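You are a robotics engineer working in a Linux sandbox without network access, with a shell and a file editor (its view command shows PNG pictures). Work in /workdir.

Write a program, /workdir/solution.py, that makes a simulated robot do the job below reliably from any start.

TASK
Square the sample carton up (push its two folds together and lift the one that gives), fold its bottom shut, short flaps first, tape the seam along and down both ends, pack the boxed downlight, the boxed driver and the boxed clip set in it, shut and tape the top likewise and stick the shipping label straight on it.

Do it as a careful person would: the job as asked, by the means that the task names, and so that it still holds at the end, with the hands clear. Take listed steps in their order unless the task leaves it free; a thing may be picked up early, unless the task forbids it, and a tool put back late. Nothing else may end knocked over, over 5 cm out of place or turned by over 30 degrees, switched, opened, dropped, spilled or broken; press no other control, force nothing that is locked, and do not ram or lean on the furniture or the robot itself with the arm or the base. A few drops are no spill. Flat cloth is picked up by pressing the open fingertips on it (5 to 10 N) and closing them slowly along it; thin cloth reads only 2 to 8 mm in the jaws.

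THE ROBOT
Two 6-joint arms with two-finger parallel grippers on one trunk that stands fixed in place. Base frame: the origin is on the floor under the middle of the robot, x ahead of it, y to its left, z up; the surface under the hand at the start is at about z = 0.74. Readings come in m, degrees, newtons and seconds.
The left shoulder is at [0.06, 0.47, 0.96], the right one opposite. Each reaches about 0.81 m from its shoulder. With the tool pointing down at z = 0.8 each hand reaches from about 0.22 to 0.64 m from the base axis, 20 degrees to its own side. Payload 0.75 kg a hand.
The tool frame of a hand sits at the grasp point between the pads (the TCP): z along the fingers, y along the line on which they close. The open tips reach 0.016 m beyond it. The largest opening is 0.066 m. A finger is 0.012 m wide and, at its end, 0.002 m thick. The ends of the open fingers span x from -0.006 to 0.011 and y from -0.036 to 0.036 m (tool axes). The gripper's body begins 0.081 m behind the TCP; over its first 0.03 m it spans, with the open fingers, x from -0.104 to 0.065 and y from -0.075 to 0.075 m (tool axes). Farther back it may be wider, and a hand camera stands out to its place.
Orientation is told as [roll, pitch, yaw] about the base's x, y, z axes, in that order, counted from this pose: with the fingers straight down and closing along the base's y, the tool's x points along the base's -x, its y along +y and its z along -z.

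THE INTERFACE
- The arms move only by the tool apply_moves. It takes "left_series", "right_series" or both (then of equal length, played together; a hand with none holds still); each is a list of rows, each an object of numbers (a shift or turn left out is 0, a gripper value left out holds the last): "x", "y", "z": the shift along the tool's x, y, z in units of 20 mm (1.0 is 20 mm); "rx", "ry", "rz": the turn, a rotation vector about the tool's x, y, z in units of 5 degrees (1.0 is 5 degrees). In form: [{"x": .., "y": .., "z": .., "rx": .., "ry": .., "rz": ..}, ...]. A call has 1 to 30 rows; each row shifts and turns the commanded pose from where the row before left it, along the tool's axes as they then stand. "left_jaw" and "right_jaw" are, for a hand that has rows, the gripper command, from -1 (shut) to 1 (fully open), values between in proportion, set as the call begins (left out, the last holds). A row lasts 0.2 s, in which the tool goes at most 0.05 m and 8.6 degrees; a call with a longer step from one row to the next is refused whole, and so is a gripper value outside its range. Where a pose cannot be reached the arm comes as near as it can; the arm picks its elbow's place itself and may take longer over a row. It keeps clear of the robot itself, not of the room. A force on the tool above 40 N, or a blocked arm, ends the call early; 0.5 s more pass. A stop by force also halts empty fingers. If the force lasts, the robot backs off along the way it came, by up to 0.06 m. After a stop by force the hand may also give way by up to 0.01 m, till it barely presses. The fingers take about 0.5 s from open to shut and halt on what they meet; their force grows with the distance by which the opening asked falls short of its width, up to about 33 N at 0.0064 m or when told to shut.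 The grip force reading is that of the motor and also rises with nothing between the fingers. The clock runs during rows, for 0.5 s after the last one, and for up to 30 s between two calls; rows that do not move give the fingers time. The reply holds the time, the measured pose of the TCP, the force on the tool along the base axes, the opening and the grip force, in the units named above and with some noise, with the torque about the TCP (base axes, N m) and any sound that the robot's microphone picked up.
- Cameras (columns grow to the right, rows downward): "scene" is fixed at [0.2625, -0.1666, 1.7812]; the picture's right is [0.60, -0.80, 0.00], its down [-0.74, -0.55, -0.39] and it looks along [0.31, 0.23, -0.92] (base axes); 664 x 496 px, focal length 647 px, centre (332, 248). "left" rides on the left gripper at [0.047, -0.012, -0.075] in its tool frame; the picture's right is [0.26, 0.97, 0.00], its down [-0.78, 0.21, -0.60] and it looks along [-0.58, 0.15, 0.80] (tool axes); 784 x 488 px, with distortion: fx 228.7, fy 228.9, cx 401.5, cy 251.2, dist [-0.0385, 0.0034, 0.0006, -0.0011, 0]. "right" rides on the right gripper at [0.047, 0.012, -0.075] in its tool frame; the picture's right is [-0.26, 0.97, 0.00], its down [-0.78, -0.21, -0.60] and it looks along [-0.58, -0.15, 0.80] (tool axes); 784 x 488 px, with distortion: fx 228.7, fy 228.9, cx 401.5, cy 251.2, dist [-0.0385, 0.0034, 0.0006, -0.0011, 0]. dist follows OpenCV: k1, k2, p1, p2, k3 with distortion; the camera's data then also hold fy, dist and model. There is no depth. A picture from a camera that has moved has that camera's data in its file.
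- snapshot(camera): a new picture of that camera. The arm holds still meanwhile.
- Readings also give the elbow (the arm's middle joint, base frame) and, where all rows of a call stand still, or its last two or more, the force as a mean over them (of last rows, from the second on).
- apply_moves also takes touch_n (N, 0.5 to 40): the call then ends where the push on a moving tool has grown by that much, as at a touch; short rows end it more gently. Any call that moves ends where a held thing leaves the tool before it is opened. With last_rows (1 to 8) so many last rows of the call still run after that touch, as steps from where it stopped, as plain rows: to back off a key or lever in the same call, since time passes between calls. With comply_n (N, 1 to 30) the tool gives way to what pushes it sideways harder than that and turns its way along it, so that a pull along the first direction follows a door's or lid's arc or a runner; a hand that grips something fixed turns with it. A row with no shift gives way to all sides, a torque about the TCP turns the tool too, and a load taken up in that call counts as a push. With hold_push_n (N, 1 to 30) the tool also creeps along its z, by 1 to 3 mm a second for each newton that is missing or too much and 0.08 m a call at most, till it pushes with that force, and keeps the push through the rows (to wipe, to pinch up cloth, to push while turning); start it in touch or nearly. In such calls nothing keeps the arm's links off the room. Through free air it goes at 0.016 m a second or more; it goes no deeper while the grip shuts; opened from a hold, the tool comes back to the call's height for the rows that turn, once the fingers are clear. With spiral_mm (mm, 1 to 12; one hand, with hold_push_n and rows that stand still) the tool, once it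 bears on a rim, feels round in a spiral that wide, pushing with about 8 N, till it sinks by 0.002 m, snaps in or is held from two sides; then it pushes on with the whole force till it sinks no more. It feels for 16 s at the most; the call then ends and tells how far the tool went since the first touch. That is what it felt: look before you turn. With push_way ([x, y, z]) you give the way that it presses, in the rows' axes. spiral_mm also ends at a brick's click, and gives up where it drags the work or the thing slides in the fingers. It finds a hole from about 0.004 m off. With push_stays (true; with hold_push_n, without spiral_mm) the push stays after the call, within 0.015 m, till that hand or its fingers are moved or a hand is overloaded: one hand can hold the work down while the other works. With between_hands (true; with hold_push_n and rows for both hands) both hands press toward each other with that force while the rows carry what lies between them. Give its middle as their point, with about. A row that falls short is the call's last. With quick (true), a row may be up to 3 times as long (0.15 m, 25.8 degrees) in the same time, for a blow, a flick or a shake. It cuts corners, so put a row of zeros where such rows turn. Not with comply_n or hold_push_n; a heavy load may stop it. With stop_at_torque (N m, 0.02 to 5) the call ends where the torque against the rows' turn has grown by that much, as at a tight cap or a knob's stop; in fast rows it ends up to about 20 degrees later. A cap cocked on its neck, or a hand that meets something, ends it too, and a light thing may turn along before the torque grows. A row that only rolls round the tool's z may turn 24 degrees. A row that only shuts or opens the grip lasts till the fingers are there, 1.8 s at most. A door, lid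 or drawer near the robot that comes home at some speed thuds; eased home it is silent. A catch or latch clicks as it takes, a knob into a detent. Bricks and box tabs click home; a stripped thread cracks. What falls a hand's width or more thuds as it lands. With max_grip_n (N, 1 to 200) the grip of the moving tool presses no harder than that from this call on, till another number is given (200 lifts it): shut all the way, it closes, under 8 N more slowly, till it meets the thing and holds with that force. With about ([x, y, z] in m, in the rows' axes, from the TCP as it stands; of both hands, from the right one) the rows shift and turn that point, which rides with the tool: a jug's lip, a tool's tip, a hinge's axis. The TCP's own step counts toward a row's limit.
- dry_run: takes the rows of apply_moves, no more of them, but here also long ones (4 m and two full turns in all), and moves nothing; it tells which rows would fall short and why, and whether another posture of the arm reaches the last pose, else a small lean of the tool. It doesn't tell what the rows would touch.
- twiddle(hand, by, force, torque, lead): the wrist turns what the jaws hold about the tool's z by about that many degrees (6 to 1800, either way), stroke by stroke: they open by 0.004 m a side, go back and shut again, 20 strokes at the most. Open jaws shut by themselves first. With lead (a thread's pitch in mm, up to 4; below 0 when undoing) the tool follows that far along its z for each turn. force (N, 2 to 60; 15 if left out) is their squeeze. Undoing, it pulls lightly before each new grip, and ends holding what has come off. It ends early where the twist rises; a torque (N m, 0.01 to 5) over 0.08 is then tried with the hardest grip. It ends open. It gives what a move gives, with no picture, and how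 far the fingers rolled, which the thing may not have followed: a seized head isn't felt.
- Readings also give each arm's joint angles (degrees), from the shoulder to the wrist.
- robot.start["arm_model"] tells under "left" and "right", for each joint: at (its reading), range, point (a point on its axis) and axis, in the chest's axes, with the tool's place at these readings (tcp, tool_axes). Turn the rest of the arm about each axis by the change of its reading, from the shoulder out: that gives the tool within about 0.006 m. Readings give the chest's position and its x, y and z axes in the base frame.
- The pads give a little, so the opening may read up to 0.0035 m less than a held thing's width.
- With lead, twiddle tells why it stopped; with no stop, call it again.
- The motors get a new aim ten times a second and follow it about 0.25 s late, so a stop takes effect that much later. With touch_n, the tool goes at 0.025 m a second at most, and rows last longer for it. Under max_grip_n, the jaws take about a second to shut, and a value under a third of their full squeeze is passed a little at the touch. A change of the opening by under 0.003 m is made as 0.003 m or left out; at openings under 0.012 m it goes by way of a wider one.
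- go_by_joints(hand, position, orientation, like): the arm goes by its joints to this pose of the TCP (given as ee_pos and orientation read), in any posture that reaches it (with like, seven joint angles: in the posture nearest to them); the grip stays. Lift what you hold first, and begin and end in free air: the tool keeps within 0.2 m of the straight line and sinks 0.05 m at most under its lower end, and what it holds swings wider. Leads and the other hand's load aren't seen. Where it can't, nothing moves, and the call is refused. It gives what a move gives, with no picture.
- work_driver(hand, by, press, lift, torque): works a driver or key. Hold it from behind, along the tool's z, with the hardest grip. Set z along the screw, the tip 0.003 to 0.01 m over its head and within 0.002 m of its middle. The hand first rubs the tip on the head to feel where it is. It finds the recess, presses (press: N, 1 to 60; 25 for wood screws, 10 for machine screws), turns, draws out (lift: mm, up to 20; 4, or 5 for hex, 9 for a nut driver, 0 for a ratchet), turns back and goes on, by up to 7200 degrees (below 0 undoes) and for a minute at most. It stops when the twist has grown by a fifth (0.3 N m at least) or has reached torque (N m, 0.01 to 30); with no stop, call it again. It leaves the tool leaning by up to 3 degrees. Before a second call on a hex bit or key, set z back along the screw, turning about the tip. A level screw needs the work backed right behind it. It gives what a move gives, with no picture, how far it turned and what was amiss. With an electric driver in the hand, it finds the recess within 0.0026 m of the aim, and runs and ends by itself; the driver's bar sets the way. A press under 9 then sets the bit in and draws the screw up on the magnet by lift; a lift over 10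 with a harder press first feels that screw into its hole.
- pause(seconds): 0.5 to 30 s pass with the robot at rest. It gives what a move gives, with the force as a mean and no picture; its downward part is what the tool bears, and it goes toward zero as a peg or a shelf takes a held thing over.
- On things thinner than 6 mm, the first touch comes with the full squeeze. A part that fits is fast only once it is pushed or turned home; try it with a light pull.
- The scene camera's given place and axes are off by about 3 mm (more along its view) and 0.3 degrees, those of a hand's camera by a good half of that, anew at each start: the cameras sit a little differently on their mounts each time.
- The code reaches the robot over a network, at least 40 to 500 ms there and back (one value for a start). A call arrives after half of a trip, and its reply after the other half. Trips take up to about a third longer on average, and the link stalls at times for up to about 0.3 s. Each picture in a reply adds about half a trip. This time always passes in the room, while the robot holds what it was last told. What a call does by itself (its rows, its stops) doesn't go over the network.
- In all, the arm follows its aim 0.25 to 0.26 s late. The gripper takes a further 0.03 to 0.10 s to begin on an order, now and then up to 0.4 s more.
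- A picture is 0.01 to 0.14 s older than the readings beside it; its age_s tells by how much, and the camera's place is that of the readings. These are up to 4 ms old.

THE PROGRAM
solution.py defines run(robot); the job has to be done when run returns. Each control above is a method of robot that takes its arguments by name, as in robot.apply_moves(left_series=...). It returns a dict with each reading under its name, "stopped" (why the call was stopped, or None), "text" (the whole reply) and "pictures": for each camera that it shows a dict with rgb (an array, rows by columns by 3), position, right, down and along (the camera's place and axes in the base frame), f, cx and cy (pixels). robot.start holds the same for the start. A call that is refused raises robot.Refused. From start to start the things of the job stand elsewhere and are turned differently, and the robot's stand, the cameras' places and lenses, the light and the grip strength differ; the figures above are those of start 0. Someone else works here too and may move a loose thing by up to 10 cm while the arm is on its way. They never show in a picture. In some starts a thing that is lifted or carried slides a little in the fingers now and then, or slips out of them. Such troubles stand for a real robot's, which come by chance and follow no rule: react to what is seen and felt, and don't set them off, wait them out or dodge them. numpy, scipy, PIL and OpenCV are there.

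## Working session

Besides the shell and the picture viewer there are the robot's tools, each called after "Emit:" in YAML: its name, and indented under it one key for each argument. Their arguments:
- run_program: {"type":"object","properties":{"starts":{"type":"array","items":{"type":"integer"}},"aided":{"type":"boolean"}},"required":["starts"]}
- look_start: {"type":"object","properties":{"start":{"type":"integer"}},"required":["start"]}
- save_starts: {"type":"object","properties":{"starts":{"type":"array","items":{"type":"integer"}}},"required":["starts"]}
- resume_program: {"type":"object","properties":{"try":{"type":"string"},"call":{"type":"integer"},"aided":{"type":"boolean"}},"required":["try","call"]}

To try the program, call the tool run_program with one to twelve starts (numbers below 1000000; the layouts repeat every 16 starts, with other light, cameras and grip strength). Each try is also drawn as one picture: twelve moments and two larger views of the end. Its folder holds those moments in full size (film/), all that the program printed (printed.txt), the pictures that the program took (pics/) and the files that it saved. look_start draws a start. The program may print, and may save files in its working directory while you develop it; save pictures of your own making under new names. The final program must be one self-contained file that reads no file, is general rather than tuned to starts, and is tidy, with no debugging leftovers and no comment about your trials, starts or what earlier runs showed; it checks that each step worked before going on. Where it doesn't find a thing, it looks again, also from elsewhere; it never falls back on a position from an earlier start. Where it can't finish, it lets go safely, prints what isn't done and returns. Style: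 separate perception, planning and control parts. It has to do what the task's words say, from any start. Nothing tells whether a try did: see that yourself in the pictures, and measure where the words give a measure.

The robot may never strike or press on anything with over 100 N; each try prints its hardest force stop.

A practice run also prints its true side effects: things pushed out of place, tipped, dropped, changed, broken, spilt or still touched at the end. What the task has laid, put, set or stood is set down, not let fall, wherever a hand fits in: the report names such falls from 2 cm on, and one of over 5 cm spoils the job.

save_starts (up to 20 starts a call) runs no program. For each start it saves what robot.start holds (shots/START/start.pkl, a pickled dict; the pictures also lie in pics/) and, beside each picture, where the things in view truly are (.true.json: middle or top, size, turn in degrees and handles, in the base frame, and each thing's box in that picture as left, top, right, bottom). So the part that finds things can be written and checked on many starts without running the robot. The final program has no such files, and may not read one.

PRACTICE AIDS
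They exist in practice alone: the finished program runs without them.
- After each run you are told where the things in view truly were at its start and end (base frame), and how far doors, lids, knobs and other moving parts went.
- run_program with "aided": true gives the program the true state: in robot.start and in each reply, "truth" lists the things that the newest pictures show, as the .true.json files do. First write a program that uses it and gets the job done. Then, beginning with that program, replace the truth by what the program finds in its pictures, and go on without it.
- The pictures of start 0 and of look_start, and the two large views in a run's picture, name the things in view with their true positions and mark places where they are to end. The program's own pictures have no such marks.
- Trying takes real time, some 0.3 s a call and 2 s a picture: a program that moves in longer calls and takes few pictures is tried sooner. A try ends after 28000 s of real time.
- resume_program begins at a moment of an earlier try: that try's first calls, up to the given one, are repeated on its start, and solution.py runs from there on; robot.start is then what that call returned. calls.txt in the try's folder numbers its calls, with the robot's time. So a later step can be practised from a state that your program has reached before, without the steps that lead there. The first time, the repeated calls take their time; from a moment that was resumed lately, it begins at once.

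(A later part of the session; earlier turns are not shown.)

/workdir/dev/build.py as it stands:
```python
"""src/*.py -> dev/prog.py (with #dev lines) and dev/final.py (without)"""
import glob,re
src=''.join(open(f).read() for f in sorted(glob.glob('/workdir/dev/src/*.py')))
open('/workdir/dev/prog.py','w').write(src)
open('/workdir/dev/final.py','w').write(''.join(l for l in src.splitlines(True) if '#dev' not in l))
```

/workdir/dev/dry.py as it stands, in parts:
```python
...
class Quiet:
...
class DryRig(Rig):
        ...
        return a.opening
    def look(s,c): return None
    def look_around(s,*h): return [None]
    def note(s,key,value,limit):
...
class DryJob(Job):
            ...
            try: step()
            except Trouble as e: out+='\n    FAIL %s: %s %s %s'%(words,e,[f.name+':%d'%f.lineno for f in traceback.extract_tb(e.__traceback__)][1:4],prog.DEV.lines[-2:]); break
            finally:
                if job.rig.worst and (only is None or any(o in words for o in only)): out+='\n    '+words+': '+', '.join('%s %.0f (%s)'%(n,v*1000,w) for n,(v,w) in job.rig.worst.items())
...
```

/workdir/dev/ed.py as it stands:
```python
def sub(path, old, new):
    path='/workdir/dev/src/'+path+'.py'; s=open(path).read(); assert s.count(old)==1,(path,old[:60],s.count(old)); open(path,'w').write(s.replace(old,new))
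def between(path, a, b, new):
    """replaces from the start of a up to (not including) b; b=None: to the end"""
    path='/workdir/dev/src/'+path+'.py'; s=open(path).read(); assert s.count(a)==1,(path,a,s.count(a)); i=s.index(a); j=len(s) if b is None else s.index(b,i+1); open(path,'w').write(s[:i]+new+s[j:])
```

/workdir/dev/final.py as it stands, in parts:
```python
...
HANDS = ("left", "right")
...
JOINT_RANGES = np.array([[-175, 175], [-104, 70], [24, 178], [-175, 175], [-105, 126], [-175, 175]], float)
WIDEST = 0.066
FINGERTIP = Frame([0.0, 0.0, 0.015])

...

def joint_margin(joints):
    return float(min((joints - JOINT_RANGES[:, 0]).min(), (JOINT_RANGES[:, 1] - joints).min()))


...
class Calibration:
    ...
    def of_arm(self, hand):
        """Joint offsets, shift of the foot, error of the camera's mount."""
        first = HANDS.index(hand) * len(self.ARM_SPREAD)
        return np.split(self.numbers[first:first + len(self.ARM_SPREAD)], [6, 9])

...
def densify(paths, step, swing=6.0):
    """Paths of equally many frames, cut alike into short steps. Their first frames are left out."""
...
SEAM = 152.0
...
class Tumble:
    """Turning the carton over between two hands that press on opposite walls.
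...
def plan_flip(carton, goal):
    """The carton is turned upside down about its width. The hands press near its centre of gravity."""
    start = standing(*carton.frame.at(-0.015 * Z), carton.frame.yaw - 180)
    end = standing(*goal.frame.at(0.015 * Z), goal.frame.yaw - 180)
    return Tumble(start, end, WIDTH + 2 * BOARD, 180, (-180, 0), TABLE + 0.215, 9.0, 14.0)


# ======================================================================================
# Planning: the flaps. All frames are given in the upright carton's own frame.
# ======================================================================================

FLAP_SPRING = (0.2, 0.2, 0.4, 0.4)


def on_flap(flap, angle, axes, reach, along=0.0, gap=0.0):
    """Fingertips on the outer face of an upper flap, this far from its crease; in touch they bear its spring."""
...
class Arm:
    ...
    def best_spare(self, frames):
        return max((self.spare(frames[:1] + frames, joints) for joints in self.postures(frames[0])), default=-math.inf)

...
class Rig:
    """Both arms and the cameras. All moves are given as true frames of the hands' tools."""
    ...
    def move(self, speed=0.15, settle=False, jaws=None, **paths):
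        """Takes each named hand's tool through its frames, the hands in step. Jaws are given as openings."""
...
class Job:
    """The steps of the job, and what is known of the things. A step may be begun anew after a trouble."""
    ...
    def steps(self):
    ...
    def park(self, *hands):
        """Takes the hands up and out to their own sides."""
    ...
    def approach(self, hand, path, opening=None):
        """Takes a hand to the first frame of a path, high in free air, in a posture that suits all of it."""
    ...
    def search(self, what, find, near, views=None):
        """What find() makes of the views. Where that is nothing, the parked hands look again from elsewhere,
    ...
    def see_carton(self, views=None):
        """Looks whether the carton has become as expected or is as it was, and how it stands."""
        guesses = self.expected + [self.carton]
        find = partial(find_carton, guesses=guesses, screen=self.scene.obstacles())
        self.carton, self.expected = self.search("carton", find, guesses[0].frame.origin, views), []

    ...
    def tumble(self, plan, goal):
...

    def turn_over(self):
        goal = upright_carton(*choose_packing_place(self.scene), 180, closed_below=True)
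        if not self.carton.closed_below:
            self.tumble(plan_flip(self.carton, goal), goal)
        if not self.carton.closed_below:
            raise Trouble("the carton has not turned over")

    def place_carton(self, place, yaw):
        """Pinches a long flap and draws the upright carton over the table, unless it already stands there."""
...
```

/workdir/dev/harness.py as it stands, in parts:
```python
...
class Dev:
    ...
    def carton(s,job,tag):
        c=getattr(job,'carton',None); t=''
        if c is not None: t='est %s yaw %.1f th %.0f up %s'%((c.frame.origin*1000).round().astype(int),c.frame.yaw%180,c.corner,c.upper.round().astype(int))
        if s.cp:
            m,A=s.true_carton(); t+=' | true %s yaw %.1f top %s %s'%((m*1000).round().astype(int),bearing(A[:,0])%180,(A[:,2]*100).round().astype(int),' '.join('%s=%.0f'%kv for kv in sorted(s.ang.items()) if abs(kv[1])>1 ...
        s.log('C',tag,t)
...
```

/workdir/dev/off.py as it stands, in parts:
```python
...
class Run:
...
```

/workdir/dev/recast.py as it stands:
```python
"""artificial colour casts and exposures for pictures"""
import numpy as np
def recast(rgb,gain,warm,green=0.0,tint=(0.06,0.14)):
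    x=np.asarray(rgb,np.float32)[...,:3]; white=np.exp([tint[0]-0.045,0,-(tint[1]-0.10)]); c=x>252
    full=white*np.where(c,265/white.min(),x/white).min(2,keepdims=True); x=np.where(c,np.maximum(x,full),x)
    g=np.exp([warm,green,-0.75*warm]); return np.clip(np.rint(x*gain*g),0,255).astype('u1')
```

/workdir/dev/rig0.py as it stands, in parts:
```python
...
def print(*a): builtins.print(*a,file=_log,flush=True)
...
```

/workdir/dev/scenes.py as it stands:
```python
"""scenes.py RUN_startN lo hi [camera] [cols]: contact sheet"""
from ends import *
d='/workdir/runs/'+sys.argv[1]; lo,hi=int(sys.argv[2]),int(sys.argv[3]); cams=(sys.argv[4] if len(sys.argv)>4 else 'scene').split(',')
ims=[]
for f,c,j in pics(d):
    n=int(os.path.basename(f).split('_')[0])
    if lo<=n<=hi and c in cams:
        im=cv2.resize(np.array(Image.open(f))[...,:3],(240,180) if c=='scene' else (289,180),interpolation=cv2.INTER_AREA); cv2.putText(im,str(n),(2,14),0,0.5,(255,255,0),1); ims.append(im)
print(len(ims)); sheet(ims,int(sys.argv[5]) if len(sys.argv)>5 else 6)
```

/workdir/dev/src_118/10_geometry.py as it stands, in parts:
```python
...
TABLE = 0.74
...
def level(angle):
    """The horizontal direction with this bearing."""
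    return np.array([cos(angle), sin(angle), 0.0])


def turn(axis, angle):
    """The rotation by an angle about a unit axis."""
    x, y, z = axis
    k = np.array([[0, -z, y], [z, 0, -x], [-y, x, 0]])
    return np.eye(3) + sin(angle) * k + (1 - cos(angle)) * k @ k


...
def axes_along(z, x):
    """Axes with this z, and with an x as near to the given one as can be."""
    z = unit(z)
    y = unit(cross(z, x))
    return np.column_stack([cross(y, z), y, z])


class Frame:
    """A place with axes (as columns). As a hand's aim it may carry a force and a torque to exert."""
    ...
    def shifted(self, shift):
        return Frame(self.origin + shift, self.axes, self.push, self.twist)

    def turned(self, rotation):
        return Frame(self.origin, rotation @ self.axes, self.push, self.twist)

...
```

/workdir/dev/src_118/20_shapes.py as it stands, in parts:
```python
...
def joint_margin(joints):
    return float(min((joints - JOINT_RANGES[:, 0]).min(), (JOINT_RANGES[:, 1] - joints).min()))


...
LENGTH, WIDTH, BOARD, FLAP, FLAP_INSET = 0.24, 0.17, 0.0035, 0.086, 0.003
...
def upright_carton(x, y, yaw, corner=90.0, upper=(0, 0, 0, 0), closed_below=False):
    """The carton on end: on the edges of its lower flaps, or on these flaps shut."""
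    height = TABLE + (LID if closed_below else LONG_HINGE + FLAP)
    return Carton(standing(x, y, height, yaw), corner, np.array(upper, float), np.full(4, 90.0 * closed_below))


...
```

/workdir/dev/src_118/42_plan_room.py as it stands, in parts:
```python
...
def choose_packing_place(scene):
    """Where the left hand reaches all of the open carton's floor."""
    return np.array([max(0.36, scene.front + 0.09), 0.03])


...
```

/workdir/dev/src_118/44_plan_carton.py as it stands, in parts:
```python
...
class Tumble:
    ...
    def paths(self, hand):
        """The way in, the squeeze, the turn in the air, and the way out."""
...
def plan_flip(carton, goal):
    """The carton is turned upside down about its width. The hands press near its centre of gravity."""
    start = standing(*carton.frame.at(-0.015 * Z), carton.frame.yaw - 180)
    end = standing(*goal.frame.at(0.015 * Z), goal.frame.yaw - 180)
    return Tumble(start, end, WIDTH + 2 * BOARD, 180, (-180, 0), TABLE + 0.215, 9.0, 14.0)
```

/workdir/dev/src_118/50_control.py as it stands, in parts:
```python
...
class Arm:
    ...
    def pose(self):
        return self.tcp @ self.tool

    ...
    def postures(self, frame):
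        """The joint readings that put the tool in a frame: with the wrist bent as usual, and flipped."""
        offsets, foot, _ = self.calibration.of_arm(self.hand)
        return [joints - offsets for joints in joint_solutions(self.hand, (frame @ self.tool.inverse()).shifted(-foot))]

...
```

```bash
cd /workdir; cat > /tmp/f.py <<'EOF'
from off import *
class D:
    def __getattr__(s,n): return lambda *a,**k:None
prog.DEV=D()
r=Run('119_start444'); job=r.job
goal=upright_carton(*choose_packing_place(job.scene),180,closed_below=True)
a=job.left
for xy in ([0.418,-0.041,150],[0.43,-0.05,146]):
  plan=plan_flip(upright_carton(*xy,90,[90]*4),goal); print(xy)
  for P in sum(plan.paths('left'),[]):
    j=[q for q in a.postures(P) if q[4]<0]; print((P.origin*1000).round(),j[0] if j else None, '%.1f'%joint_margin(j[0]) if j else '')
  for lean in (7,12,17,22):
    for up,gap in ((0.2,0.07),(0.2,0.04),(0.12,0.04),(0,0.04),(0,0.025),(0,0.012),(0,0)):
        j=[q for q in a.postures(plan.pose('left',plan.start.shifted(up*Z),0,lean,gap)) if q[4]<0]; print('  ',lean,up,gap,j[0][[1,2,4]] if j else None,end=';')
    print()
EOF
./py /tmp/f.py
```

```text
[0.418, -0.041, 150]
[ 497.   96. 1060.] [  20.5   52.9   39.  -101.  -100.5  -94.9] 4.5
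[482.  70. 862.] [  23.4   68.1   48.  -103.2  -94.  -118.5] 1.9
[468.  46. 862.] [  26.2   67.2   49.8 -102.   -91.4 -119. ] 2.8
[462.  36. 862.] [  27.4   67.    50.3 -101.5  -90.3 -119.1] 3.0
[462.  36. 862.] [  27.4   67.    50.3 -101.5  -90.3 -119.1] 3.0
[462.  36. 955.] [  27.3   58.9   53.   -95.   -93.7 -113.5] 11.1
[456.  43. 955.] [  26.8   54.4   62.1  -94.4  -91.8 -103.1] 13.2
[449.  51. 955.] [ 26.4  50.6  69.9 -93.4 -89.9 -92.1] 15.1
[442.  59. 955.] [ 26.   47.2  76.8 -92.3 -88.2 -80.7] 16.8
[435.  66. 955.] [ 25.6  44.1  83.2 -90.9 -86.6 -69. ] 18.4
[428.  73. 955.] [ 25.3  41.3  89.  -89.3 -85.1 -57.1] 19.9
[421.  80. 955.] [ 25.   38.6  94.5 -87.5 -83.7 -45. ] 21.3
[414.  87. 955.] [ 24.8  36.1  99.6 -85.6 -82.4 -32.9] 22.6
[407.  93. 955.] [ 24.6  33.8 104.5 -83.5 -81.2 -20.7] 23.8
[400. 100. 955.] [ 24.5  31.5 109.2 -81.2 -80.1  -8.4] 24.9
[392. 106. 955.] [ 24.5  29.4 113.7 -78.8 -79.2   3.9] 25.8
[385. 112. 955.] [ 24.5  27.4 118.  -76.2 -78.4  16.3] 26.6
[378. 119. 955.] [ 24.7  25.4 122.1 -73.5 -77.7  28.7] 27.3
[378. 119. 821.] [ 24.9  44.8 117.6 -72.9 -76.3  15. ] 25.2
[378. 119. 809.] [ 24.9  47.  116.6 -72.6 -76.8  13.8] 23.0
[378. 119. 809.] [ 24.9  47.  116.6 -72.6 -76.8  13.8] 23.0
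[378. 158. 809.] [ 18.6  46.3 119.8 -78.3 -79.1  12. ] 23.7
[ 378.  208. 1060.] [ 10.    2.9 122.5 -94.2 -78.9  53.6] 26.1
   7 0.2 0.07 [  52.9   38.7 -100.6];   7 0.2 0.04 [ 51.1  42.3 -97.4];   7 0.12 0.04 [ 55.2  49.8 -95.8];   7 0 0.04 [ 68.1  48.  -94. ];   7 0 0.025 [ 67.6  49.1 -92.6];   7 0 0.012 [ 67.2  49.8 -91.4];   7 0 0 [ 67.   50.3 -90.3];
   12 0.2 0.07 [  52.7   35.6 -100.7];   12 0.2 0.04 [ 50.7  39.4 -97.4];   12 0.12 0.04 [ 53.7  49.1 -94.6];   12 0 0.04 [ 65.5  49.5 -91.7];   12 0 0.025 [ 65.   50.5 -90.3];   12 0 0.012 [ 64.7  51.2 -89.1];   12 0 0 [ 64.5  51.6 -87.9];
   17 0.2 0.07 [  52.9   31.7 -101.3];   17 0.2 0.04 [ 50.7  35.9 -97.8];   17 0.12 0.04 [ 52.4  48.  -93.7];   17 0 0.04 [ 63.1  50.7 -89.5];   17 0 0.025 [ 62.7  51.6 -88.1];   17 0 0.012 [ 62.4  52.2 -86.9];   17 0 0 [ 62.2  52.6 -85.7];
   22 0.2 0.07 [  53.8   26.7 -102.4];   22 0.2 0.04 [ 51.2  31.6 -98.8];   22 0.12 0.04 [ 51.3  46.8 -93. ];   22 0 0.04 [ 60.9  51.6 -87.4];   22 0 0.025 [ 60.5  52.4 -86. ];   22 0 0.012 [ 60.2  52.9 -84.8];   22 0 0 [ 60.1  53.3 -83.7];
[0.43, -0.05, 146]
[ 519.   81. 1060.] None 
[502.  57. 862.] None 
[486.  33. 862.] None 
[479.  23. 862.] None 
[479.  23. 862.] None 
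[479.  23. 955.] [ 27.8  73.7  23.1 -94.4 -97.5 -98.4] -3.7
[471.  32. 955.] [ 27.2  63.   44.6 -95.1 -95.  -94.3] 7.0
[463.  41. 955.] [ 26.7  57.   56.9 -94.7 -92.7 -85.5] 12.3
[455.  50. 955.] [ 26.2  52.2  66.7 -93.8 -90.5 -75.4] 14.5
[447.  58. 955.] [ 25.8  48.1  75.  -92.5 -88.5 -64.7] 16.5
[438.  67. 955.] [ 25.4  44.5  82.4 -90.9 -86.6 -53.6] 18.4
[430.  75. 955.] [ 25.   41.2  89.2 -89.1 -84.9 -42.2] 20.1
[421.  82. 955.] [ 24.8  38.1  95.5 -87.1 -83.3 -30.6] 21.7
[413.  90. 955.] [ 24.6  35.3 101.4 -84.8 -81.9 -18.9] 23.1
[404.  98. 955.] [ 24.4  32.6 107.  -82.3 -80.6  -7.1] 24.4
[395. 105. 955.] [ 24.4  30.1 112.2 -79.5 -79.4   4.8] 25.6
[387. 112. 955.] [ 24.5  27.7 117.3 -76.6 -78.5  16.7] 26.5
[378. 119. 955.] [ 24.7  25.4 122.1 -73.5 -77.7  28.7] 27.3
[378. 119. 821.] [ 24.9  44.8 117.6 -72.9 -76.3  15. ] 25.2
[378. 119. 809.] [ 24.9  47.  116.6 -72.6 -76.8  13.8] 23.0
[378. 119. 809.] [ 24.9  47.  116.6 -72.6 -76.8  13.8] 23.0
[378. 158. 809.] [ 18.6  46.3 119.8 -78.3 -79.1  12. ] 23.7
[ 378.  208. 1060.] [ 10.    2.9 122.5 -94.2 -78.9  53.6] 26.1
   7 0.2 0.07 None;   7 0.2 0.04 None;   7 0.12 0.04 None;   7 0 0.04 None;   7 0 0.025 None;   7 0 0.012 None;   7 0 0 None;
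   12 0.2 0.07 None;   12 0.2 0.04 None;   12 0.12 0.04 None;   12 0 0.04 None;   12 0 0.025 None;   12 0 0.012 None;   12 0 0 [ 80.7  18.2 -95.1];
   17 0.2 0.07 None;   17 0.2 0.04 None;   17 0.12 0.04 None;   17 0 0.04 None;   17 0 0.025 None;   17 0 0.012 [ 78.2  19.7 -95.2];   17 0 0 [ 76.6  23.  -93.6];
   22 0.2 0.07 None;   22 0.2 0.04 None;   22 0.12 0.04 None;   22 0 0.04 None;   22 0 0.025 [ 76.7  19.5 -95.6];   22 0 0.012 [ 74.7  23.4 -93.7];   22 0 0 [ 73.6  25.7 -92.2];
```

```bash
cd /workdir; cat > /tmp/e.py <<'EOF'
from ed import *
sub('44_plan_carton','''    return Tumble(start, end, WIDTH + 2 * BOARD, 180, (-180, 0), TABLE + 0.215, 9.0, 14.0)
''','''    return Tumble(start, end, WIDTH + 2 * BOARD, 180, (-180, 0), TABLE + 0.215, 9.0, 14.0)


def plan_nudge(carton):
    """The right hand's shut fingers push the near long wall at its far end, which turns the other toward the left arm."""
    def tips(gap, z):
        return carton.frame @ Frame([FAR_END * 0.1, WIDTH / 2 + BOARD + gap, z], turn(X, 35) @ axes_along(-Y, -Z))

    return [tips(0.03, 0.18), tips(0.03, -0.025), tips(0.008, -0.025), tips(-0.022, -0.025), tips(0.02, -0.025),
            tips(0.03, 0.18)]
''')
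sub('60_job','''        if not self.carton.closed_below:
            self.tumble(plan_flip(self.carton, goal), goal)
''','''        if not self.carton.closed_below:
            for _ in range(3):
                if self.left.best_spare(sum(plan_flip(self.carton, goal).paths("left"), [])) < 4:
                    self.nudge_carton()
            self.tumble(plan_flip(self.carton, goal), goal)
''')
sub('60_job','''    def turn_over(self):
''','''    def nudge_carton(self):
        """Turns the carton a little where the left hand would hardly reach round it."""
        path = plan_nudge(self.carton)
        self.approach("right", path, 0.0)
        self.rig.move(right=path[1:3], settle=True)
        self.expected = [replace(self.carton, frame=self.carton.frame.turned(turn(Z, 5)).shifted(0.013 * level(SEAM - 90)))]
        self.rig.move(right=path[3:5], speed=0.03)
        self.rig.move(right=path[5:])
        self.park("right")
        self.see_carton()

    def turn_over(self):
''')
EOF
./py /tmp/e.py; python3 dev/build.py; awk 'length>125' dev/final.py; grep -n "FAR_END\b.*=" dev/src/*.py | head -3; grep -n "def turned" -A3 dev/src/10_geometry.py;  grep -n "def axes_along" -A6 dev/src/10_geometry.py; grep -n "def hand_solids" -A14 dev/src/20_shapes.py
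cat > /tmp/f.py <<'EOF'
from off import *
import re
class D:
    def __getattr__(s,n): return lambda *a,**k:None
prog.DEV=D()
r=Run('119_start444'); job=r.job
goal=upright_carton(*choose_packing_place(job.scene),180,closed_below=True)
C=upright_carton(0.418,-0.041,150,90,[90]*4); a=job.right
P=plan_nudge(C); print('flip pivot',plan_flip(C,goal).paths('right')[1][0].axes.round(2).tolist(),'nudge',P[3].axes.round(2).tolist())
for f in P: print((f.origin*1000).round(),[q.round() for q in a.postures(f)])
print(a.best_spare(P))
rows=[]
for d in sorted(glob.glob('/workdir/runs/*/log.txt')):
    L=open(d).read().split('\n')
    for i,l in enumerate(L):
        if 'MARK before turning' in l:
            e=[x for x in L[:i] if 'C seen' in x]; f=[x for x in L[:i] if 'C seen' in x and ' yaw 9' in x.split('|')[0] and 'up [9' in x]
            if e and f:
                g=lambda x:[float(v) for v in re.search(r'est \[ *(-?\d+) +(-?\d+) +\d+\] yaw ([\d.]+)',x).groups()]
                rows.append(g(e[-1]))
A=np.array(rows); print(len(A)); 
for m in (A[:,0]>405,A[:,0]<=405): print(m.sum(),A[m].mean(0),A[m].std(0),A[m].min(0),A[m].max(0))
print([round(job.left.best_spare(sum(plan_flip(upright_carton(x/1e3,y/1e3,w,90,[90]*4),goal).paths('left'),[]))) for x,y,w in A[A[:,0]>400]])
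EOF
./py /tmp/f.py
```

```text
dev/src/20_shapes.py:99:SEAM_PARTS = FAR_END, TOP, NEAR_END = -1, 0, 1
dev/src/60_job.py:755:        rig.move(right=[frame @ on_wall(FAR_END, 0.03, gap=0.04)])
dev/src/60_job.py:757:            rig.move(right=[frame @ on_wall(FAR_END, WALL_STARTS[FAR_END], gap=0.015)])
121:    def turned(self, rotation):
122-        return Frame(self.origin, rotation @ self.axes, self.push, self.twist)
123-
124-    def nudged(self, change):
88:def axes_along(z, x):
89-    """Axes with this z, and with an x as near to the given one as can be."""
90-    z = unit(z)
91-    y = unit(cross(z, x))
92-    return np.column_stack([cross(y, z), y, z])
93-
94-
67:def hand_solids(opening):
68-    """The hand in its tool frame: fingers, rail, body, cameras and wrist."""
69-    blocks = [block([-0.027, -0.077, -0.103], [0.027, 0.077, -0.078]),
70-              block([-0.043, -0.02, -0.14], [0.01, 0.02, -0.1]),
71-              block([-0.12, -0.028, -0.143], [-0.06, 0.028, -0.1]),
72-              block([0.04, -0.025, -0.098], [0.064, 0.025, -0.076]),
73-              block([-0.04, -0.04, -0.23], [0.04, 0.04, -0.14])]
74-    for side, (low, high, wide, thick) in itertools.product(
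75-            (-1, 1), ((0.005, 0.015, 0.007, 0.005), (-0.01, 0.005, 0.011, 0.01),
76-                      (-0.03, -0.01, 0.018, 0.017), (-0.078, -0.03, 0.028, 0.027))):
77-        blocks.append(([0, side * (opening + thick) / 2, (low + high) / 2], np.eye(3),
78-                       [wide, thick / 2, (high - low) / 2]))
79-    return Solids(blocks)
80-
81-
flip pivot [[-0.12, -0.87, 0.49], [-0.21, 0.5, 0.84], [-0.97, 0.0, -0.24]] nudge [[-0.29, -0.87, 0.41], [-0.5, 0.5, 0.71], [-0.82, 0.0, -0.57]]
[ 445. -194. 1056.] [array([ 21.,  -5., 111.,  58.,  39., -65.]), array([  21.,   -5.,  111., -122.,  -38.,  115.])]
[ 445. -194.  852.] [array([  21.,   19.,  127.,  118.,   34., -135.]), array([ 21.,  19., 127., -62., -32.,  45.])]
[ 456. -175.  852.] [array([  23.,   21.,  123.,  118.,   32., -133.]), array([ 23.,  21., 123., -62., -30.,  47.])]
[ 471. -149.  852.] [array([  26.,   24.,  117.,  117.,   29., -129.]), array([ 26.,  24., 117., -63., -28.,  51.])]
[ 450. -185.  852.] [array([  22.,   20.,  125.,  118.,   33., -134.]), array([ 22.,  20., 125., -62., -32.,  46.])]
[ 445. -194. 1056.] [array([ 21.,  -5., 111.,  58.,  39., -65.]), array([  21.,   -5.,  111., -122.,  -38.,  115.])]
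29.148527910769797
40
4 [426.2 -44.  152.9] [0.4 1.  0.5] [426.  -45.  152.1] [427.  -43.  153.3]
36 [390.6 -36.1 152.4] [ 3.6 16.5  0.9] [383.  -51.  150.5] [399.   15.  154.9]
[4, 3, 4, 5]
```

```bash
cd /workdir; sed -n '/def set_aside/,/def slide_flat_carton/p' dev/src/60_job.py; sed -n '/    def pack(/,/    # ---- the label/p' dev/src/60_job.py | head -90; ./py dev/scenes.py 118_start447 60 190 scene 6
```

```text
    def set_aside(self, name, zone):
        """Sets a box outside the zone with the left hand, if that can be done."""
        obstacles = self.scene.obstacles(but=name)
        if not self.carton.lies:
            obstacles = obstacles + self.carton.solids()
        plan = plan_transfer("left", self.scene.boxes[name], storage_places(self.scene, name, zone), obstacles)
        if plan:
            self.transfer("left", name, *plan)
        return plan is not None

    def hand_over(self, name):
        """Has the right hand lay a box on the flat carton for the left one, if that can be done."""
        box, (x, y, _) = self.scene.boxes[name], self.carton.ground.at([-0.02, 0.0, 0.0])
        spots = [lying_box(box.size, x, y, box.frame.yaw + turned, TABLE + 0.011) for turned in (0, 30, -30, 60, -60)]
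        plan = plan_transfer("right", box, spots, self.scene.obstacles(but=name)) if box.floor < TABLE + 0.005 else None
        if plan:
            self.park("left")
            self.transfer("right", name, *plan)
            self.park("right")
        return plan is not None

    def draw_in(self, name):
        """Draws a far box nearer with a fingertip on its top, if that can be done."""
        rig, box = self.rig, self.scene.boxes[name]
        plan = plan_drawing_in(box, self.scene.obstacles(but=name))
        if plan:
            tips, pull = plan
            self.approach("left", [hover_over(tips).pushing(), tips], WIDEST)
            self.see_box_unmoved("left", name)
            rig.move(left=[tips.shifted(0.008 * Z).pushing()], settle=True)
            tips = tips.shifted(-Z * rig.press(-Z, left=tips)["left"])
            rig.move(left=[tips.shifted(pull)], speed=0.03)
            DEV.hands(self, "drawn")  #dev
            rig.move(left=[hover_over(tips.shifted(pull)).pushing()])
            self.scene.boxes[name] = Box(box.frame.shifted(pull), box.size)
            if norm(self.see_box(name, rig.look_around("left")).frame.origin - box.frame.origin) < 0.01:
                raise Trouble(f"the {name} does not come nearer")
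        return plan is not None

    def transfer(self, hand, name, grip, spot):
        self.pick_box(hand, name, grip)
        self.set_down(hand, spot)
        if norm(self.see_box(name, self.rig.look_around(hand)).frame.origin - spot.frame.origin) > 0.025:
            raise Trouble(f"the {name} does not lie where it was set")

    def pick_box(self, hand, name, grip):
        rig, arm, tips = self.rig, self.rig.arms[hand], self.scene.boxes[name].frame @ grip
        self.approach(hand, [hover_over(tips), tips], WIDEST)
        box = self.see_box_unmoved(hand, name)
        tips = box.frame @ grip
        rig.move(**{hand: [hover_over(tips), tips.shifted(-0.035 * tips.axes[:, 2])]}, settle=True)
        if box_in_sight(rig.look(hand), name, box, self.carton.solids()) < 0.7:
            DEV.log("   CLOSE", name)  #dev
            self.see_box_unmoved(hand, name)
        rig.move(**{hand: [tips]}, speed=0.06, settle=True)
        rig.grip(hand, 0.0)
        DEV.hands(self, "at " + name)  #dev
        arm.load, self.box_grip = name, aligned(grip)
        rig.move(**{hand: [hover_over(tips)]})
        DEV.hands(self, "has " + name)  #dev
        if abs(arm.opening - box.size[1]) > 0.006:
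            raise Trouble(f"the {name} is not in the hand")

    def set_down(self, hand, spot, above=0.0):
        """Carries the box that a hand holds to a spot, and sets it down there."""
        rig, arm, tips = self.rig, self.rig.arms[hand], spot.frame @ self.box_grip
        way = carrying(hand, arm.aim, hover_over(tips).shifted(above * Z), spot.size, self.box_grip)
        rig.move(**{hand: way + [tips.shifted(0.015 * Z)]}, settle=True)
        rig.move(**{hand: [tips.shifted(0.001 * Z)]}, speed=0.04)
        rig.grip(hand, WIDEST)
        self.scene.boxes[arm.load] = spot
        arm.unload()
        rig.move(**{hand: [hover_over(tips)]})

    def slide_flat_carton(self, start, goal):
    def pack(self, name):
        """Packs a box, unless it has slipped into the carton already, and sees that it is in there."""
        if seen_inside(self.rig.look_around(), self.carton, name) < 0.3:
            self.place_carton(choose_packing_place(self.scene), 180)
            self.put_in(name, *self.plan_putting_in(name))
            inside = seen_inside(self.rig.look_around("left"), self.carton, name)
            DEV.things("inside %.2f" % inside, "boxed")  #dev
            self.park("left")
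            if inside < 0.3:
                raise Trouble(f"the {name} is not to be seen in the carton")
        del self.scene.boxes[name]

    def plan_putting_in(self, name):
        """The grip on a box and its turn in the carton. A box that does not lie handy is first set so."""
        for _ in range(3):
            plan = plan_packing(self.see_box(name), name, self.carton, self.scene.obstacles(but=name) + self.carton.solids())
            if plan:
                return plan
            zone = Solids([block([-0.17, -0.15, -0.1], [0.17, 0.15, 0.1])]).placed(self.carton.frame)
            if not (self.set_aside(name, zone) or self.draw_in(name)):
                break
            self.park("left")
        raise OutOfReach(f"the {name} cannot be taken so that it goes into the carton")

    def put_in(self, name, grip, turned):
        rig = self.rig
        self.pick_box("left", name, grip)
        rig.move(left=[over_carton(self.left.aim)])
        self.see_carton()
        size = self.scene.boxes[name].size
        way_in = plan_way_in(self.carton, berth(self.carton, name, size, turned) @ grip)
        rig.move(left=carrying("left", self.left.aim, way_in[0], size, grip))
        rig.move(left=way_in[1:2], speed=0.06, settle=True)
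        rig.move(left=way_in[2:], speed=0.04)
        DEV.peek(self, "in", name)  #dev
        rig.grip("left", size[1] + 0.007)
        self.left.unload()
        rig.move(left=way_in[2:3], speed=0.05)
        if name == "downlight":
            shove = plan_shoving(self.carton, way_in[-1])
            rig.move(left=shove[:1], speed=0.05)
            rig.move(left=shove[1:], speed=0.04, jaws={"left": 0.0})
        rig.move(left=way_in[1::-1], speed=0.08)

    # ---- the label
8
```

```bash
cd /workdir; sed -n 1,40p dev/src/40_planning.py; sed -n '/^def box_grip/,$p' dev/src/42_plan_room.py; cat dev/src/48_plan_packing.py; grep -n "reachable\|spare(\|can_follow\|margin" dev/src/4[4679]*.py dev/src/60_job.py | cut -c1-190
```

```text
# ======================================================================================
# Planning: paths and postures
# ======================================================================================

# A parked hand is up at its own side, and its camera looks at the middle of the table.
PARKED = np.array([-25.0, -21.0, 100.0, 41.0, 108.0, -12.0])
CAMERA_PLACE = np.array([0.047, 0.0, -0.075])


def densify(paths, step, swing=6.0):
    """Paths of equally many frames, cut alike into short steps. Their first frames are left out."""
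    dense = [[] for _ in paths]
    for legs in zip(*(zip(path, path[1:]) for path in paths)):
        count = 1
        for a, b in legs:
            offset = a.offset_to(b)
            count = max(count, math.ceil(max(norm(offset[:3]) / step, norm(offset[3:]) / swing,
                                             norm(b.push - a.push) / 3, norm(b.twist - a.twist) / 0.2) - 1e-6))
        for frames, (a, b) in zip(dense, legs):
            frames += [a.blend(b, k / count) for k in range(1, count + 1)]
    return dense


def trace(hand, joints, tcps, margin=1.0):
    """The joint angles with which an arm follows closely spaced poses without a leap."""
    course = []
    for tcp in tcps:
        steps = [wrap(solution - joints) for solution in joint_solutions(hand, tcp)]
        if not steps:
            raise OutOfReach(f"the {hand} arm is too short to reach {np.round(tcp.origin, 2)}")
        step = min(steps, key=norm)
        joints = joints + step
        if joint_margin(joints) < margin or np.abs(step).max() > 60:
            raise OutOfReach(f"the {hand} arm's joints cannot follow at {np.round(tcp.origin, 2)}: {joints.round()}")
        course.append(joints)
    return course


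def box_grip(size, back, pitch=0.0, roll=0.0, skew=0.0, along=0.0):
    """A frame for the fingertips in a box's own frame. The hand leans toward +x by the pitch."""
    axes = turn(Z, skew) @ turn(X, roll) @ turn(Y, pitch) @ turn(Z, 180 * back) @ DOWN
    height = max(size[2] - 0.024, 0.005 + WIDEST / 2 * abs(sin(roll)) + 0.007 * abs(sin(pitch)))
    centred = -math.tan(math.radians(roll)) * (height - size[2] * 0.65)
    return Frame([along * size[0] - 0.008 * sin(pitch), centred, height - size[2] / 2], axes)


def grip_choices(size):
    """Grips on a box that leave the open fingers some room, the plainest first."""
    choices = itertools.product((False, True), (0, 15, -15, 30, -30, 42, -42), (0, 10, -10, 20, -20),
                                (0, 12, -12, 24, -24), (0, 0.15, -0.15, 0.3, -0.3))
    for back, pitch, roll, skew, along in sorted(choices, key=lambda c: np.abs(c[1:]) @ [1, 3, 2, 150]):
        span = (size[1] * cos(roll) + 0.014 * abs(sin(skew))) / cos(skew) + (size[2] - 0.01) * abs(sin(roll))
        if span < WIDEST - 0.004:
            yield box_grip(size, back, pitch, roll, skew, along)


def hover_over(tips):
    return tips.shifted(0.035 * Z - 0.05 * tips.axes[:, 2])


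def within_reach(hand, tips, margin=3.0):
    """Whether the hand can put its fingertips there with its wrist bent the usual way."""
    solutions = joint_solutions(hand, tips @ FINGERTIP.inverse())
    return bool(solutions) and joint_margin(solutions[0]) > margin and solutions[0][4] > 10


def can_work_at(hand, tips, obstacles):
    """Whether the open hand can come down to these fingertips without touching anything else."""
    if not (within_reach(hand, tips) and within_reach(hand, hover_over(tips))):
        return False
    skin = (tips @ FINGERTIP.inverse()).at(OPEN_HAND)
    return skin[:, 2].min() > TABLE + 0.001 and obstacles.distance(skin).min() > 0.005


def storage_places(scene, name, zone):
    """Handy places for a box outside the work zone with room for fingers beside it, the nearest first."""
    box, obstacles = scene.boxes[name], scene.obstacles(but=name)
    spots = itertools.product(np.arange(0.24, 0.62, 0.02), np.arange(0.22, 0.47, 0.02), (0, 150, 120, 90, 30))
    for x, y, yaw in sorted(spots, key=lambda s: norm(box.frame.origin[:2] - s[:2]) + 0.0005 * abs(wrap(s[2], 180))):
        spot = lying_box(box.size, x, y, box.frame.yaw + wrap(yaw - box.frame.yaw, 180))
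        skin = spot.solids().skin(0.03)
        if (skin[:, 0].min() > scene.front + 0.015 and skin[:, 1].max() < scene.left - 0.012
                and zone.distance(skin).min() > 0.008 and obstacles.distance(skin).min() > 0.03
                and is_handy(scene, name, spot)):
            yield spot


def plan_transfer(hand, box, spots, obstacles):
    """A grip with which the hand can take the box, and the first of the spots where it can then set it."""
    grips = (grip for grip in grip_choices(box.size) if can_work_at(hand, box.frame @ grip, obstacles))
    grips = list(itertools.islice(grips, 6))
    for spot in itertools.islice(spots, 40) if grips else ():
        for grip in grips:
            end = spot.frame @ aligned(grip)
            if can_work_at(hand, end, obstacles) and can_carry(
                    hand, carrying(hand, hover_over(box.frame @ grip), hover_over(end), box.size, grip)):
                return grip, spot
    return None


def aligned(grip):
    """A grip as it is once the jaws have closed and have turned the box square to themselves."""
    across = grip.axes[:, 1] * math.copysign(1, grip.axes[1, 1])
    return Frame(grip.origin * [1, 0, 1], spin(np.degrees(cross(across, Y))) @ grip.axes)


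def plan_drawing_in(box, obstacles):
    """For a box too far off to grip: one finger of the open left hand on its top, and where to draw it."""
    toward = unit((shoulder("left") - box.frame.origin) * [1, 1, 0])
    for lean, back in itertools.product((10, 15, 20, 25), (0, 180)):
        axes = turn(Z, bearing(toward) - 90) @ turn(X, -lean) @ turn(Z, back) @ DOWN
        finger = box.frame.at(Z * box.size[2] / 2)
        tips = Frame(finger + WIDEST / 2 * (toward * cos(lean) - Z * sin(lean)), axes, -7 * Z)
        if can_work_at("left", tips, obstacles):
            return tips, 0.07 * toward
    return None


def carrying(hand, start, end, size, grip):
    """A straight path for the fingertips, on which the hand turns the way round that its joints allow.
    The box in its grip may tilt meanwhile, and is raised by as much as it then dips."""
    ends = [joint_solutions(hand, tips @ FINGERTIP.inverse()) for tips in (start, end)]
    if not all(ends):
        return [start, end]
    shares, corners = np.linspace(0, 1, 9), grip.local(CORNERS * size / 2)
    path = [Frame(start.blend(end, share).origin, Posture(hand, ends[0][0] + share * (ends[1][0] - ends[0][0])).tcp.axes)
            for share in shares]
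    lows = np.array([tips.at(corners)[:, 2].min() for tips in path])
    return [tips.shifted(Z * max(0.0, dip)) for tips, dip in zip(path, np.interp(shares, (0, 1), lows[[0, -1]]) - lows)]


def can_carry(hand, path, margin=3.0):
    """Whether the fingertips can follow a path without running a joint into its stop."""
    path = [tips @ FINGERTIP.inverse() for tips in path]
    try:
        trace(hand, joint_solutions(hand, path[0])[0], densify([path], 0.05, 12)[0], margin)
    except OutOfReach:
        return False
    return True


# ======================================================================================
# Planning: packing. The hand is nearly as wide as the carton, so it leans to keep its body in the middle.
# ======================================================================================

BERTHS = {"downlight": (0.0, -0.036, -20), "driver": (-0.045, 0.02, 9), "clip set": (0.063, 0.022, 10)}


def carton_floor(carton):
    return standing(*carton.frame.origin[:2], TABLE + 2 * BOARD, wrap(carton.frame.yaw, 180))


def berth(carton, name, size, turned):
    """The frame of a box as it is set down on the carton's floor, tilted with the hand."""
    x, y, tilt = BERTHS[name]
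    _, width, height = size
    return carton_floor(carton) @ Frame([x, y, (width * abs(sin(tilt)) + height * cos(tilt)) / 2],
                                        turn(X, tilt) @ turn(Z, turned))


def over_carton(tips):
    return tips.shifted(Z * (TABLE + 0.235 - tips.origin[2]))


def plan_way_in(carton, tips):
    """From over the rim down to fingertips near the floor. The hand's body passes the flaps in the middle."""
    floor = carton_floor(carton)
    aside = floor.axes[:, 1] * floor.local(tips.at([0, 0, -0.105]))[1]
    high = over_carton(tips.shifted(-aside))
    return [high.turned(turn(floor.axes[:, 0], -10 * (tips.axes[:, 2] @ floor.axes[:, 1] > 0))),
            tips.shifted(0.125 * Z - aside), tips.shifted(0.055 * Z), tips]


def plan_packing(box, name, carton, obstacles, margin=3.0):
    """The grip on a box, and its turn in the carton, that leave the left hand the most room in there."""
    floor, skin = carton_floor(carton), hand_solids(box.size[1] + 0.008).skin(0.015)

    def room(choice):
        body = floor.local((berth(carton, name, box.size, choice[1]) @ choice[0] @ FINGERTIP.inverse()).at(skin))
        return min(LENGTH / 2 - np.abs(body[body[:, 2] < 0.195, 0]).max(), 0.016)

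    choices = [(box_grip(box.size, back, pitch, along=along), turned)
               for along in (0, 0.12, -0.12) for pitch in (0, 7, -7, 14, -14, 21, -21, 28, -28)
               for back in (False, True) for turned in (0, 180)]
    for grip, turned in sorted(choices, key=lambda choice: -round(room(choice), 3)):
        start, way_in = box.frame @ grip, plan_way_in(carton, berth(carton, name, box.size, turned) @ grip)
        if room((grip, turned)) > 0.009 and can_work_at("left", start, obstacles):
            way = carrying("left", over_carton(hover_over(start)), way_in[0], box.size, grip)
            shove = plan_shoving(carton, way_in[-1]) if name == "downlight" else []
            if can_carry("left", [hover_over(start)] + way + way_in + shove, margin):
                return grip, turned
    return None


def is_handy(scene, name, box):
    """Whether the left hand will be able to pack a box from where it lies."""
    carton = upright_carton(*choose_packing_place(scene), 180, closed_below=True)
    return plan_packing(box, name, carton, scene.obstacles(but=name) + carton.solids(), 7.0) is not None


def plan_shoving(carton, tips):
    """After the downlight is set down at these fingertips: the shut ones come down beside it, and push it
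    to the wall, which makes room for the other boxes."""
    floor = carton_floor(carton)
    tips = floor.inverse() @ tips
    return [floor @ Frame([tips.origin[0], y, z], turn(X, tilt - BERTHS["downlight"][2]) @ tips.axes)
            for y, z, tilt in ((-0.02, 0.07, -12), (0.014, 0.06, 5), (0.014, 0.012, 5), (-0.026, 0.012, -16),
                               (-0.015, 0.014, -10), (-0.018, 0.07, -12))]
dev/src/49_plan_label.py:63:        return min(room / 0.012, arm.best_spare(path) / 6 if room > 0 else 0.0)
dev/src/60_job.py:380:        slide = first_good(np.arange(0, 0.3, 0.02), lambda far: self.right.best_spare(
dev/src/60_job.py:432:                if self.left.best_spare(sum(plan_flip(self.carton, goal).paths("left"), [])) < 4:
dev/src/60_job.py:566:        def spare(lift):
dev/src/60_job.py:568:            return max((self.right.spare(path, joints) for joints in self.right.postures(path[0])[1:]), default=0.0)
dev/src/60_job.py:572:        DEV.log("   lift", lift.lean, lift.pitch, lift.sweep, spare(lift))  #dev
dev/src/60_job.py:573:        return lift if spare(lift) > 1 else None
dev/src/60_job.py:591:            path, force = next((move for move in moves if arm.best_spare(move[0]) > 3), (None, 0))
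dev/src/60_job.py:655:            DEV.log("   lay", arm.spare(path))  #dev
```

```bash
cd /workdir; cat > /tmp/e.py <<'EOF'
from ed import *
sub('20_shapes','''def joint_margin(joints):
    return float(min((joints - JOINT_RANGES[:, 0]).min(), (JOINT_RANGES[:, 1] - joints).min()))
''','''def joint_margin(joints, kept=0.0):
    """The least that the joints are away from their stops, beyond what is to be kept anyway."""
    return float((np.minimum(joints - JOINT_RANGES[:, 0], JOINT_RANGES[:, 1] - joints) - kept).min())
''')
sub('20_shapes','''WIDEST = 0.066
''','''READING_ERRORS = np.array([1.0, 0.0, 0.0, 6.0, 1.5, 6.0])
WIDEST = 0.066
''')
sub('40_planning','joint_margin(joints) < margin or','joint_margin(joints, margin) < 0 or')
sub('42_plan_room','joint_margin(solutions[0]) > margin','joint_margin(solutions[0], READING_ERRORS) > margin')
sub('42_plan_room','densify([path], 0.05, 12)[0], margin)','densify([path], 0.05, 12)[0], READING_ERRORS + margin)')
sub('60_job','.paths("left"), [])) < 4:','.paths("left"), [])) < 3:')
EOF
./py /tmp/e.py; python3 dev/build.py; awk 'length>125' dev/final.py
cat > dev/drycal.py <<'EOF'
"""The dry job with joint offsets and scattered poses: prints what fails."""
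from dry import *
import dry
DryRig.move=lambda s,speed=0.15,settle=False,jaws=None,**paths:Rig.move(s,speed,False,jaws,**paths)
def see_carton(s,views=None):
    moved=bool(s.expected); c=(s.expected+[s.carton])[0]; s.expected=[]
    if moved:
        nominal=c.frame; d=np.r_[s.rng.normal(0,0.003,2),0]
        c=replace(c,frame=nominal.shifted(d).turned(turn(Z,s.rng.normal(0,1.0))))
    s.carton=c
DryJob.see_carton=see_carton
_n=Job.nudge_carton
def nudge(s): s.notes.append('NUDGE'); s.rig.watch_carton=True; _n(s)
DryJob.nudge_carton=nudge
for seed in eval(sys.argv[1]):
    k=seed%16; rng=np.random.default_rng(seed); prog.DEV=Quiet(); job=DryJob(k); job.notes=[]; job.rng=rng; t0=time.time(); out=''
    for h in HANDS: job.rig.calibration.of_arm(h)[0][:]=rng.normal(0,1,6)*[1,.35,.45,3.2,1.4,3.5]
    for n,b in job.scene.boxes.items(): b.frame=b.frame.shifted(np.r_[rng.normal(0,0.001,2),0]).turned(turn(Z,rng.normal(0,1)))
    for words,step in job.steps():
        prog.DEV.lines=[]
        try: step()
        except Trouble as e: out+='\n    FAIL %s: %s %s %s'%(words,e,[f.name+':%d'%f.lineno for f in traceback.extract_tb(e.__traceback__)][1:5],[job.rig.calibration.of_arm(h)[0].round(1) for h in HANDS]); break
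    print(seed,k,'NUDGE'*job.notes.count('NUDGE'),'%.0fs'%(time.time()-t0),out,flush=True)
EOF
(timeout 200 ./py dev/drycal.py 'range(0,64,2)' > /tmp/c1.txt 2>&1 & timeout 200 ./py dev/drycal.py 'range(1,64,2)' > /tmp/c2.txt 2>&1; wait); cat /tmp/c1.txt /tmp/c2.txt | cut -c1-400 | tr '\n' '|' | sed 's/|    FAIL/\n    FAIL/g'
```

```text
Traceback (most recent call last):|  File "/workdir/dev/drycal.py", line 21, in <module>|    try: step()|         ~~~~^^|  File "<string>", line 29, in lay_label|  File "/workdir/dev/prog.py", line 3161, in lay_label|    arm.tool = arm.tcp.inverse() @ self.search("label in the hand", find, place.origin)|                                   ~~~~~~~~~~~^^^^^^^^^^^^^^^^^^^^^^^^^^^^^^^^^^^^^^^^^|  File "/workdir/dev/prog.py", line 2440, in search|    others = [view for view in views if view.camera != camera]|                                        ^^^^^^^^^^^|AttributeError: 'NoneType' object has no attribute 'camera'|Traceback (most recent call last):|  File "/workdir/dev/drycal.py", line 21, in <module>|    try: step()|         ~~~~^^|  File "<string>", line 29, in lay_label|  File "/workdir/dev/prog.py", line 3161, in lay_label|    arm.tool = arm.tcp.inverse() @ self.search("label in the hand", find, place.origin)|                                   ~~~~~~~~~~~^^^^^^^^^^^^^^^^^^^^^^^^^^^^^^^^^^^^^^^^^|  File "/workdir/dev/prog.py", line 2440, in search|    others = [view for view in views if view.camera != camera]|                                        ^^^^^^^^^^^|AttributeError: 'NoneType' object has no attribute 'camera'|
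```

```bash
cd /workdir; sed -i 's/    def look(s,c): return None/    def look(s,c): return type("V",(),dict(camera=c))/; s/    def look_around(s,\*h): return \[None\]/    def look_around(s,*h): return [s.look("scene")]/' dev/dry.py
(timeout 270 ./py dev/drycal.py 'range(0,64,2)' > /tmp/c1.txt 2>&1 & timeout 270 ./py dev/drycal.py 'range(1,64,2)' > /tmp/c2.txt 2>&1; wait); cat /tmp/c1.txt /tmp/c2.txt | cut -c1-400 | tr '\n' '|' | sed 's/|    FAIL/\n    FAIL/g'
```

```text
0 0  5s |2 2  6s |4 4  5s |6 6  5s |8 8  5s |10 10  6s |12 12  6s |14 14  5s |16 0  5s |18 2  7s |20 4  5s |22 6  4s 
    FAIL shutting and taping the top: no posture of the left arm suits the path from [0.37 0.04 1.02] ['seal:2869', 'fold_long_flaps:2845', 'come_to_flap:2833', 'approach:68'] [array([-1.4, -0.4, -0.6, -2. ,  2. , -5.6]), array([ 0.9,  0.4, -0.2, -2.2,  0.7,  4.3])]|24 8  6s |26 10  4s 
    FAIL shutting and taping the top: no posture of the left arm suits the path from [0.38 0.05 1.02] ['seal:2869', 'fold_long_flaps:2845', 'come_to_flap:2833', 'approach:68'] [array([-1.9, -1.1,  0.5,  5. ,  1.9, -1.5]), array([-0.1, -0.1,  0.6,  2.8,  0.1,  2.5])]|28 12  5s |30 14  3s 
    FAIL packing the downlight: no posture of the left arm suits the path from [0.45 0.34 0.84] ['pack:3093', 'put_in:20', 'put_in:3115', 'pick_box:2618'] [array([ 1.6,  0.3, -0.4, -0.7, -0.4,  8.3]), array([-0.9,  0.5,  0.1,  3.3, -0. ,  1.4])]|32 0  5s |34 2  6s |36 4  5s |38 6  4s 
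    FAIL shutting and taping the top: no posture of the left arm suits the path from [0.38 0.05 1.02] ['seal:2869', 'fold_long_flaps:2845', 'come_to_flap:2833', 'approach:68'] [array([1.4, 0. , 0.1, 2.8, 0.6, 5.3]), array([-1.2,  0.3,  0. ,  4.2,  1.8,  3.2])]|40 8  5s |42 10  6s |44 12  5s |46 14  5s |48 0  5s |50 2 NUDGE 6s |52 4  5s |54 6  5s |56 8  5s |58 10  5s |60 12 NUDGE 5s |62 14  5s |1 1  5s |3 3  5s |5 5  4s 
    FAIL shutting and taping the top: no posture of the left arm suits the path from [0.38 0.1  1.02] ['seal:2869', 'fold_long_flaps:2845', 'come_to_flap:2833', 'approach:68'] [array([-0.8, -0.5, -0.1,  1.3,  1.6,  0.4]), array([-0.6, -0.3,  0.3,  5.2,  0.4, -4.3])]|7 7  5s |9 9  5s |11 11  5s |13 13  5s |15 15  5s |17 1  5s |19 3  5s |21 5  6s |23 7  6s |25 9  4s 
    FAIL shutting and taping the top: no posture of the left arm suits the path from [0.38 0.05 1.02] ['seal:2869', 'fold_long_flaps:2845', 'come_to_flap:2833', 'approach:68'] [array([ 0.4, -0. , -0.2, -7.3,  0. ,  3.2]), array([ 1. , -0.2,  1. ,  6.2, -0.3, -0.5])]|27 11  5s |29 13  4s 
    FAIL shutting and taping the top: no posture of the left arm suits the path from [0.38 0.05 1.02] ['seal:2869', 'fold_long_flaps:2845', 'come_to_flap:2833', 'approach:68'] [array([-0.4,  0. , -0.1, -0.5,  0.1, -0.8]), array([ 0.3, -0. ,  0.3, -2.1, -0.5, -3. ])]|31 15  5s |33 1  5s |35 3  5s |37 5 NUDGENUDGE 6s |39 7  6s |41 9  5s |43 11  5s |45 13  5s |47 15  5s |49 1  5s |51 3  5s |53 5 NUDGE 4s 
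    FAIL shutting and taping the top: no posture of the left arm suits the path from [0.38 0.09 1.02] ['seal:2869', 'fold_long_flaps:2845', 'come_to_flap:2833', 'approach:68'] [array([ 0.1, -0.3,  0.4, -3. , -1.6,  1.8]), array([ 1.3,  0.4,  0.6,  1.3, -0.5,  2. ])]|55 7  6s |57 9  5s |59 11  4s |61 13  5s |63 15  5s |
```

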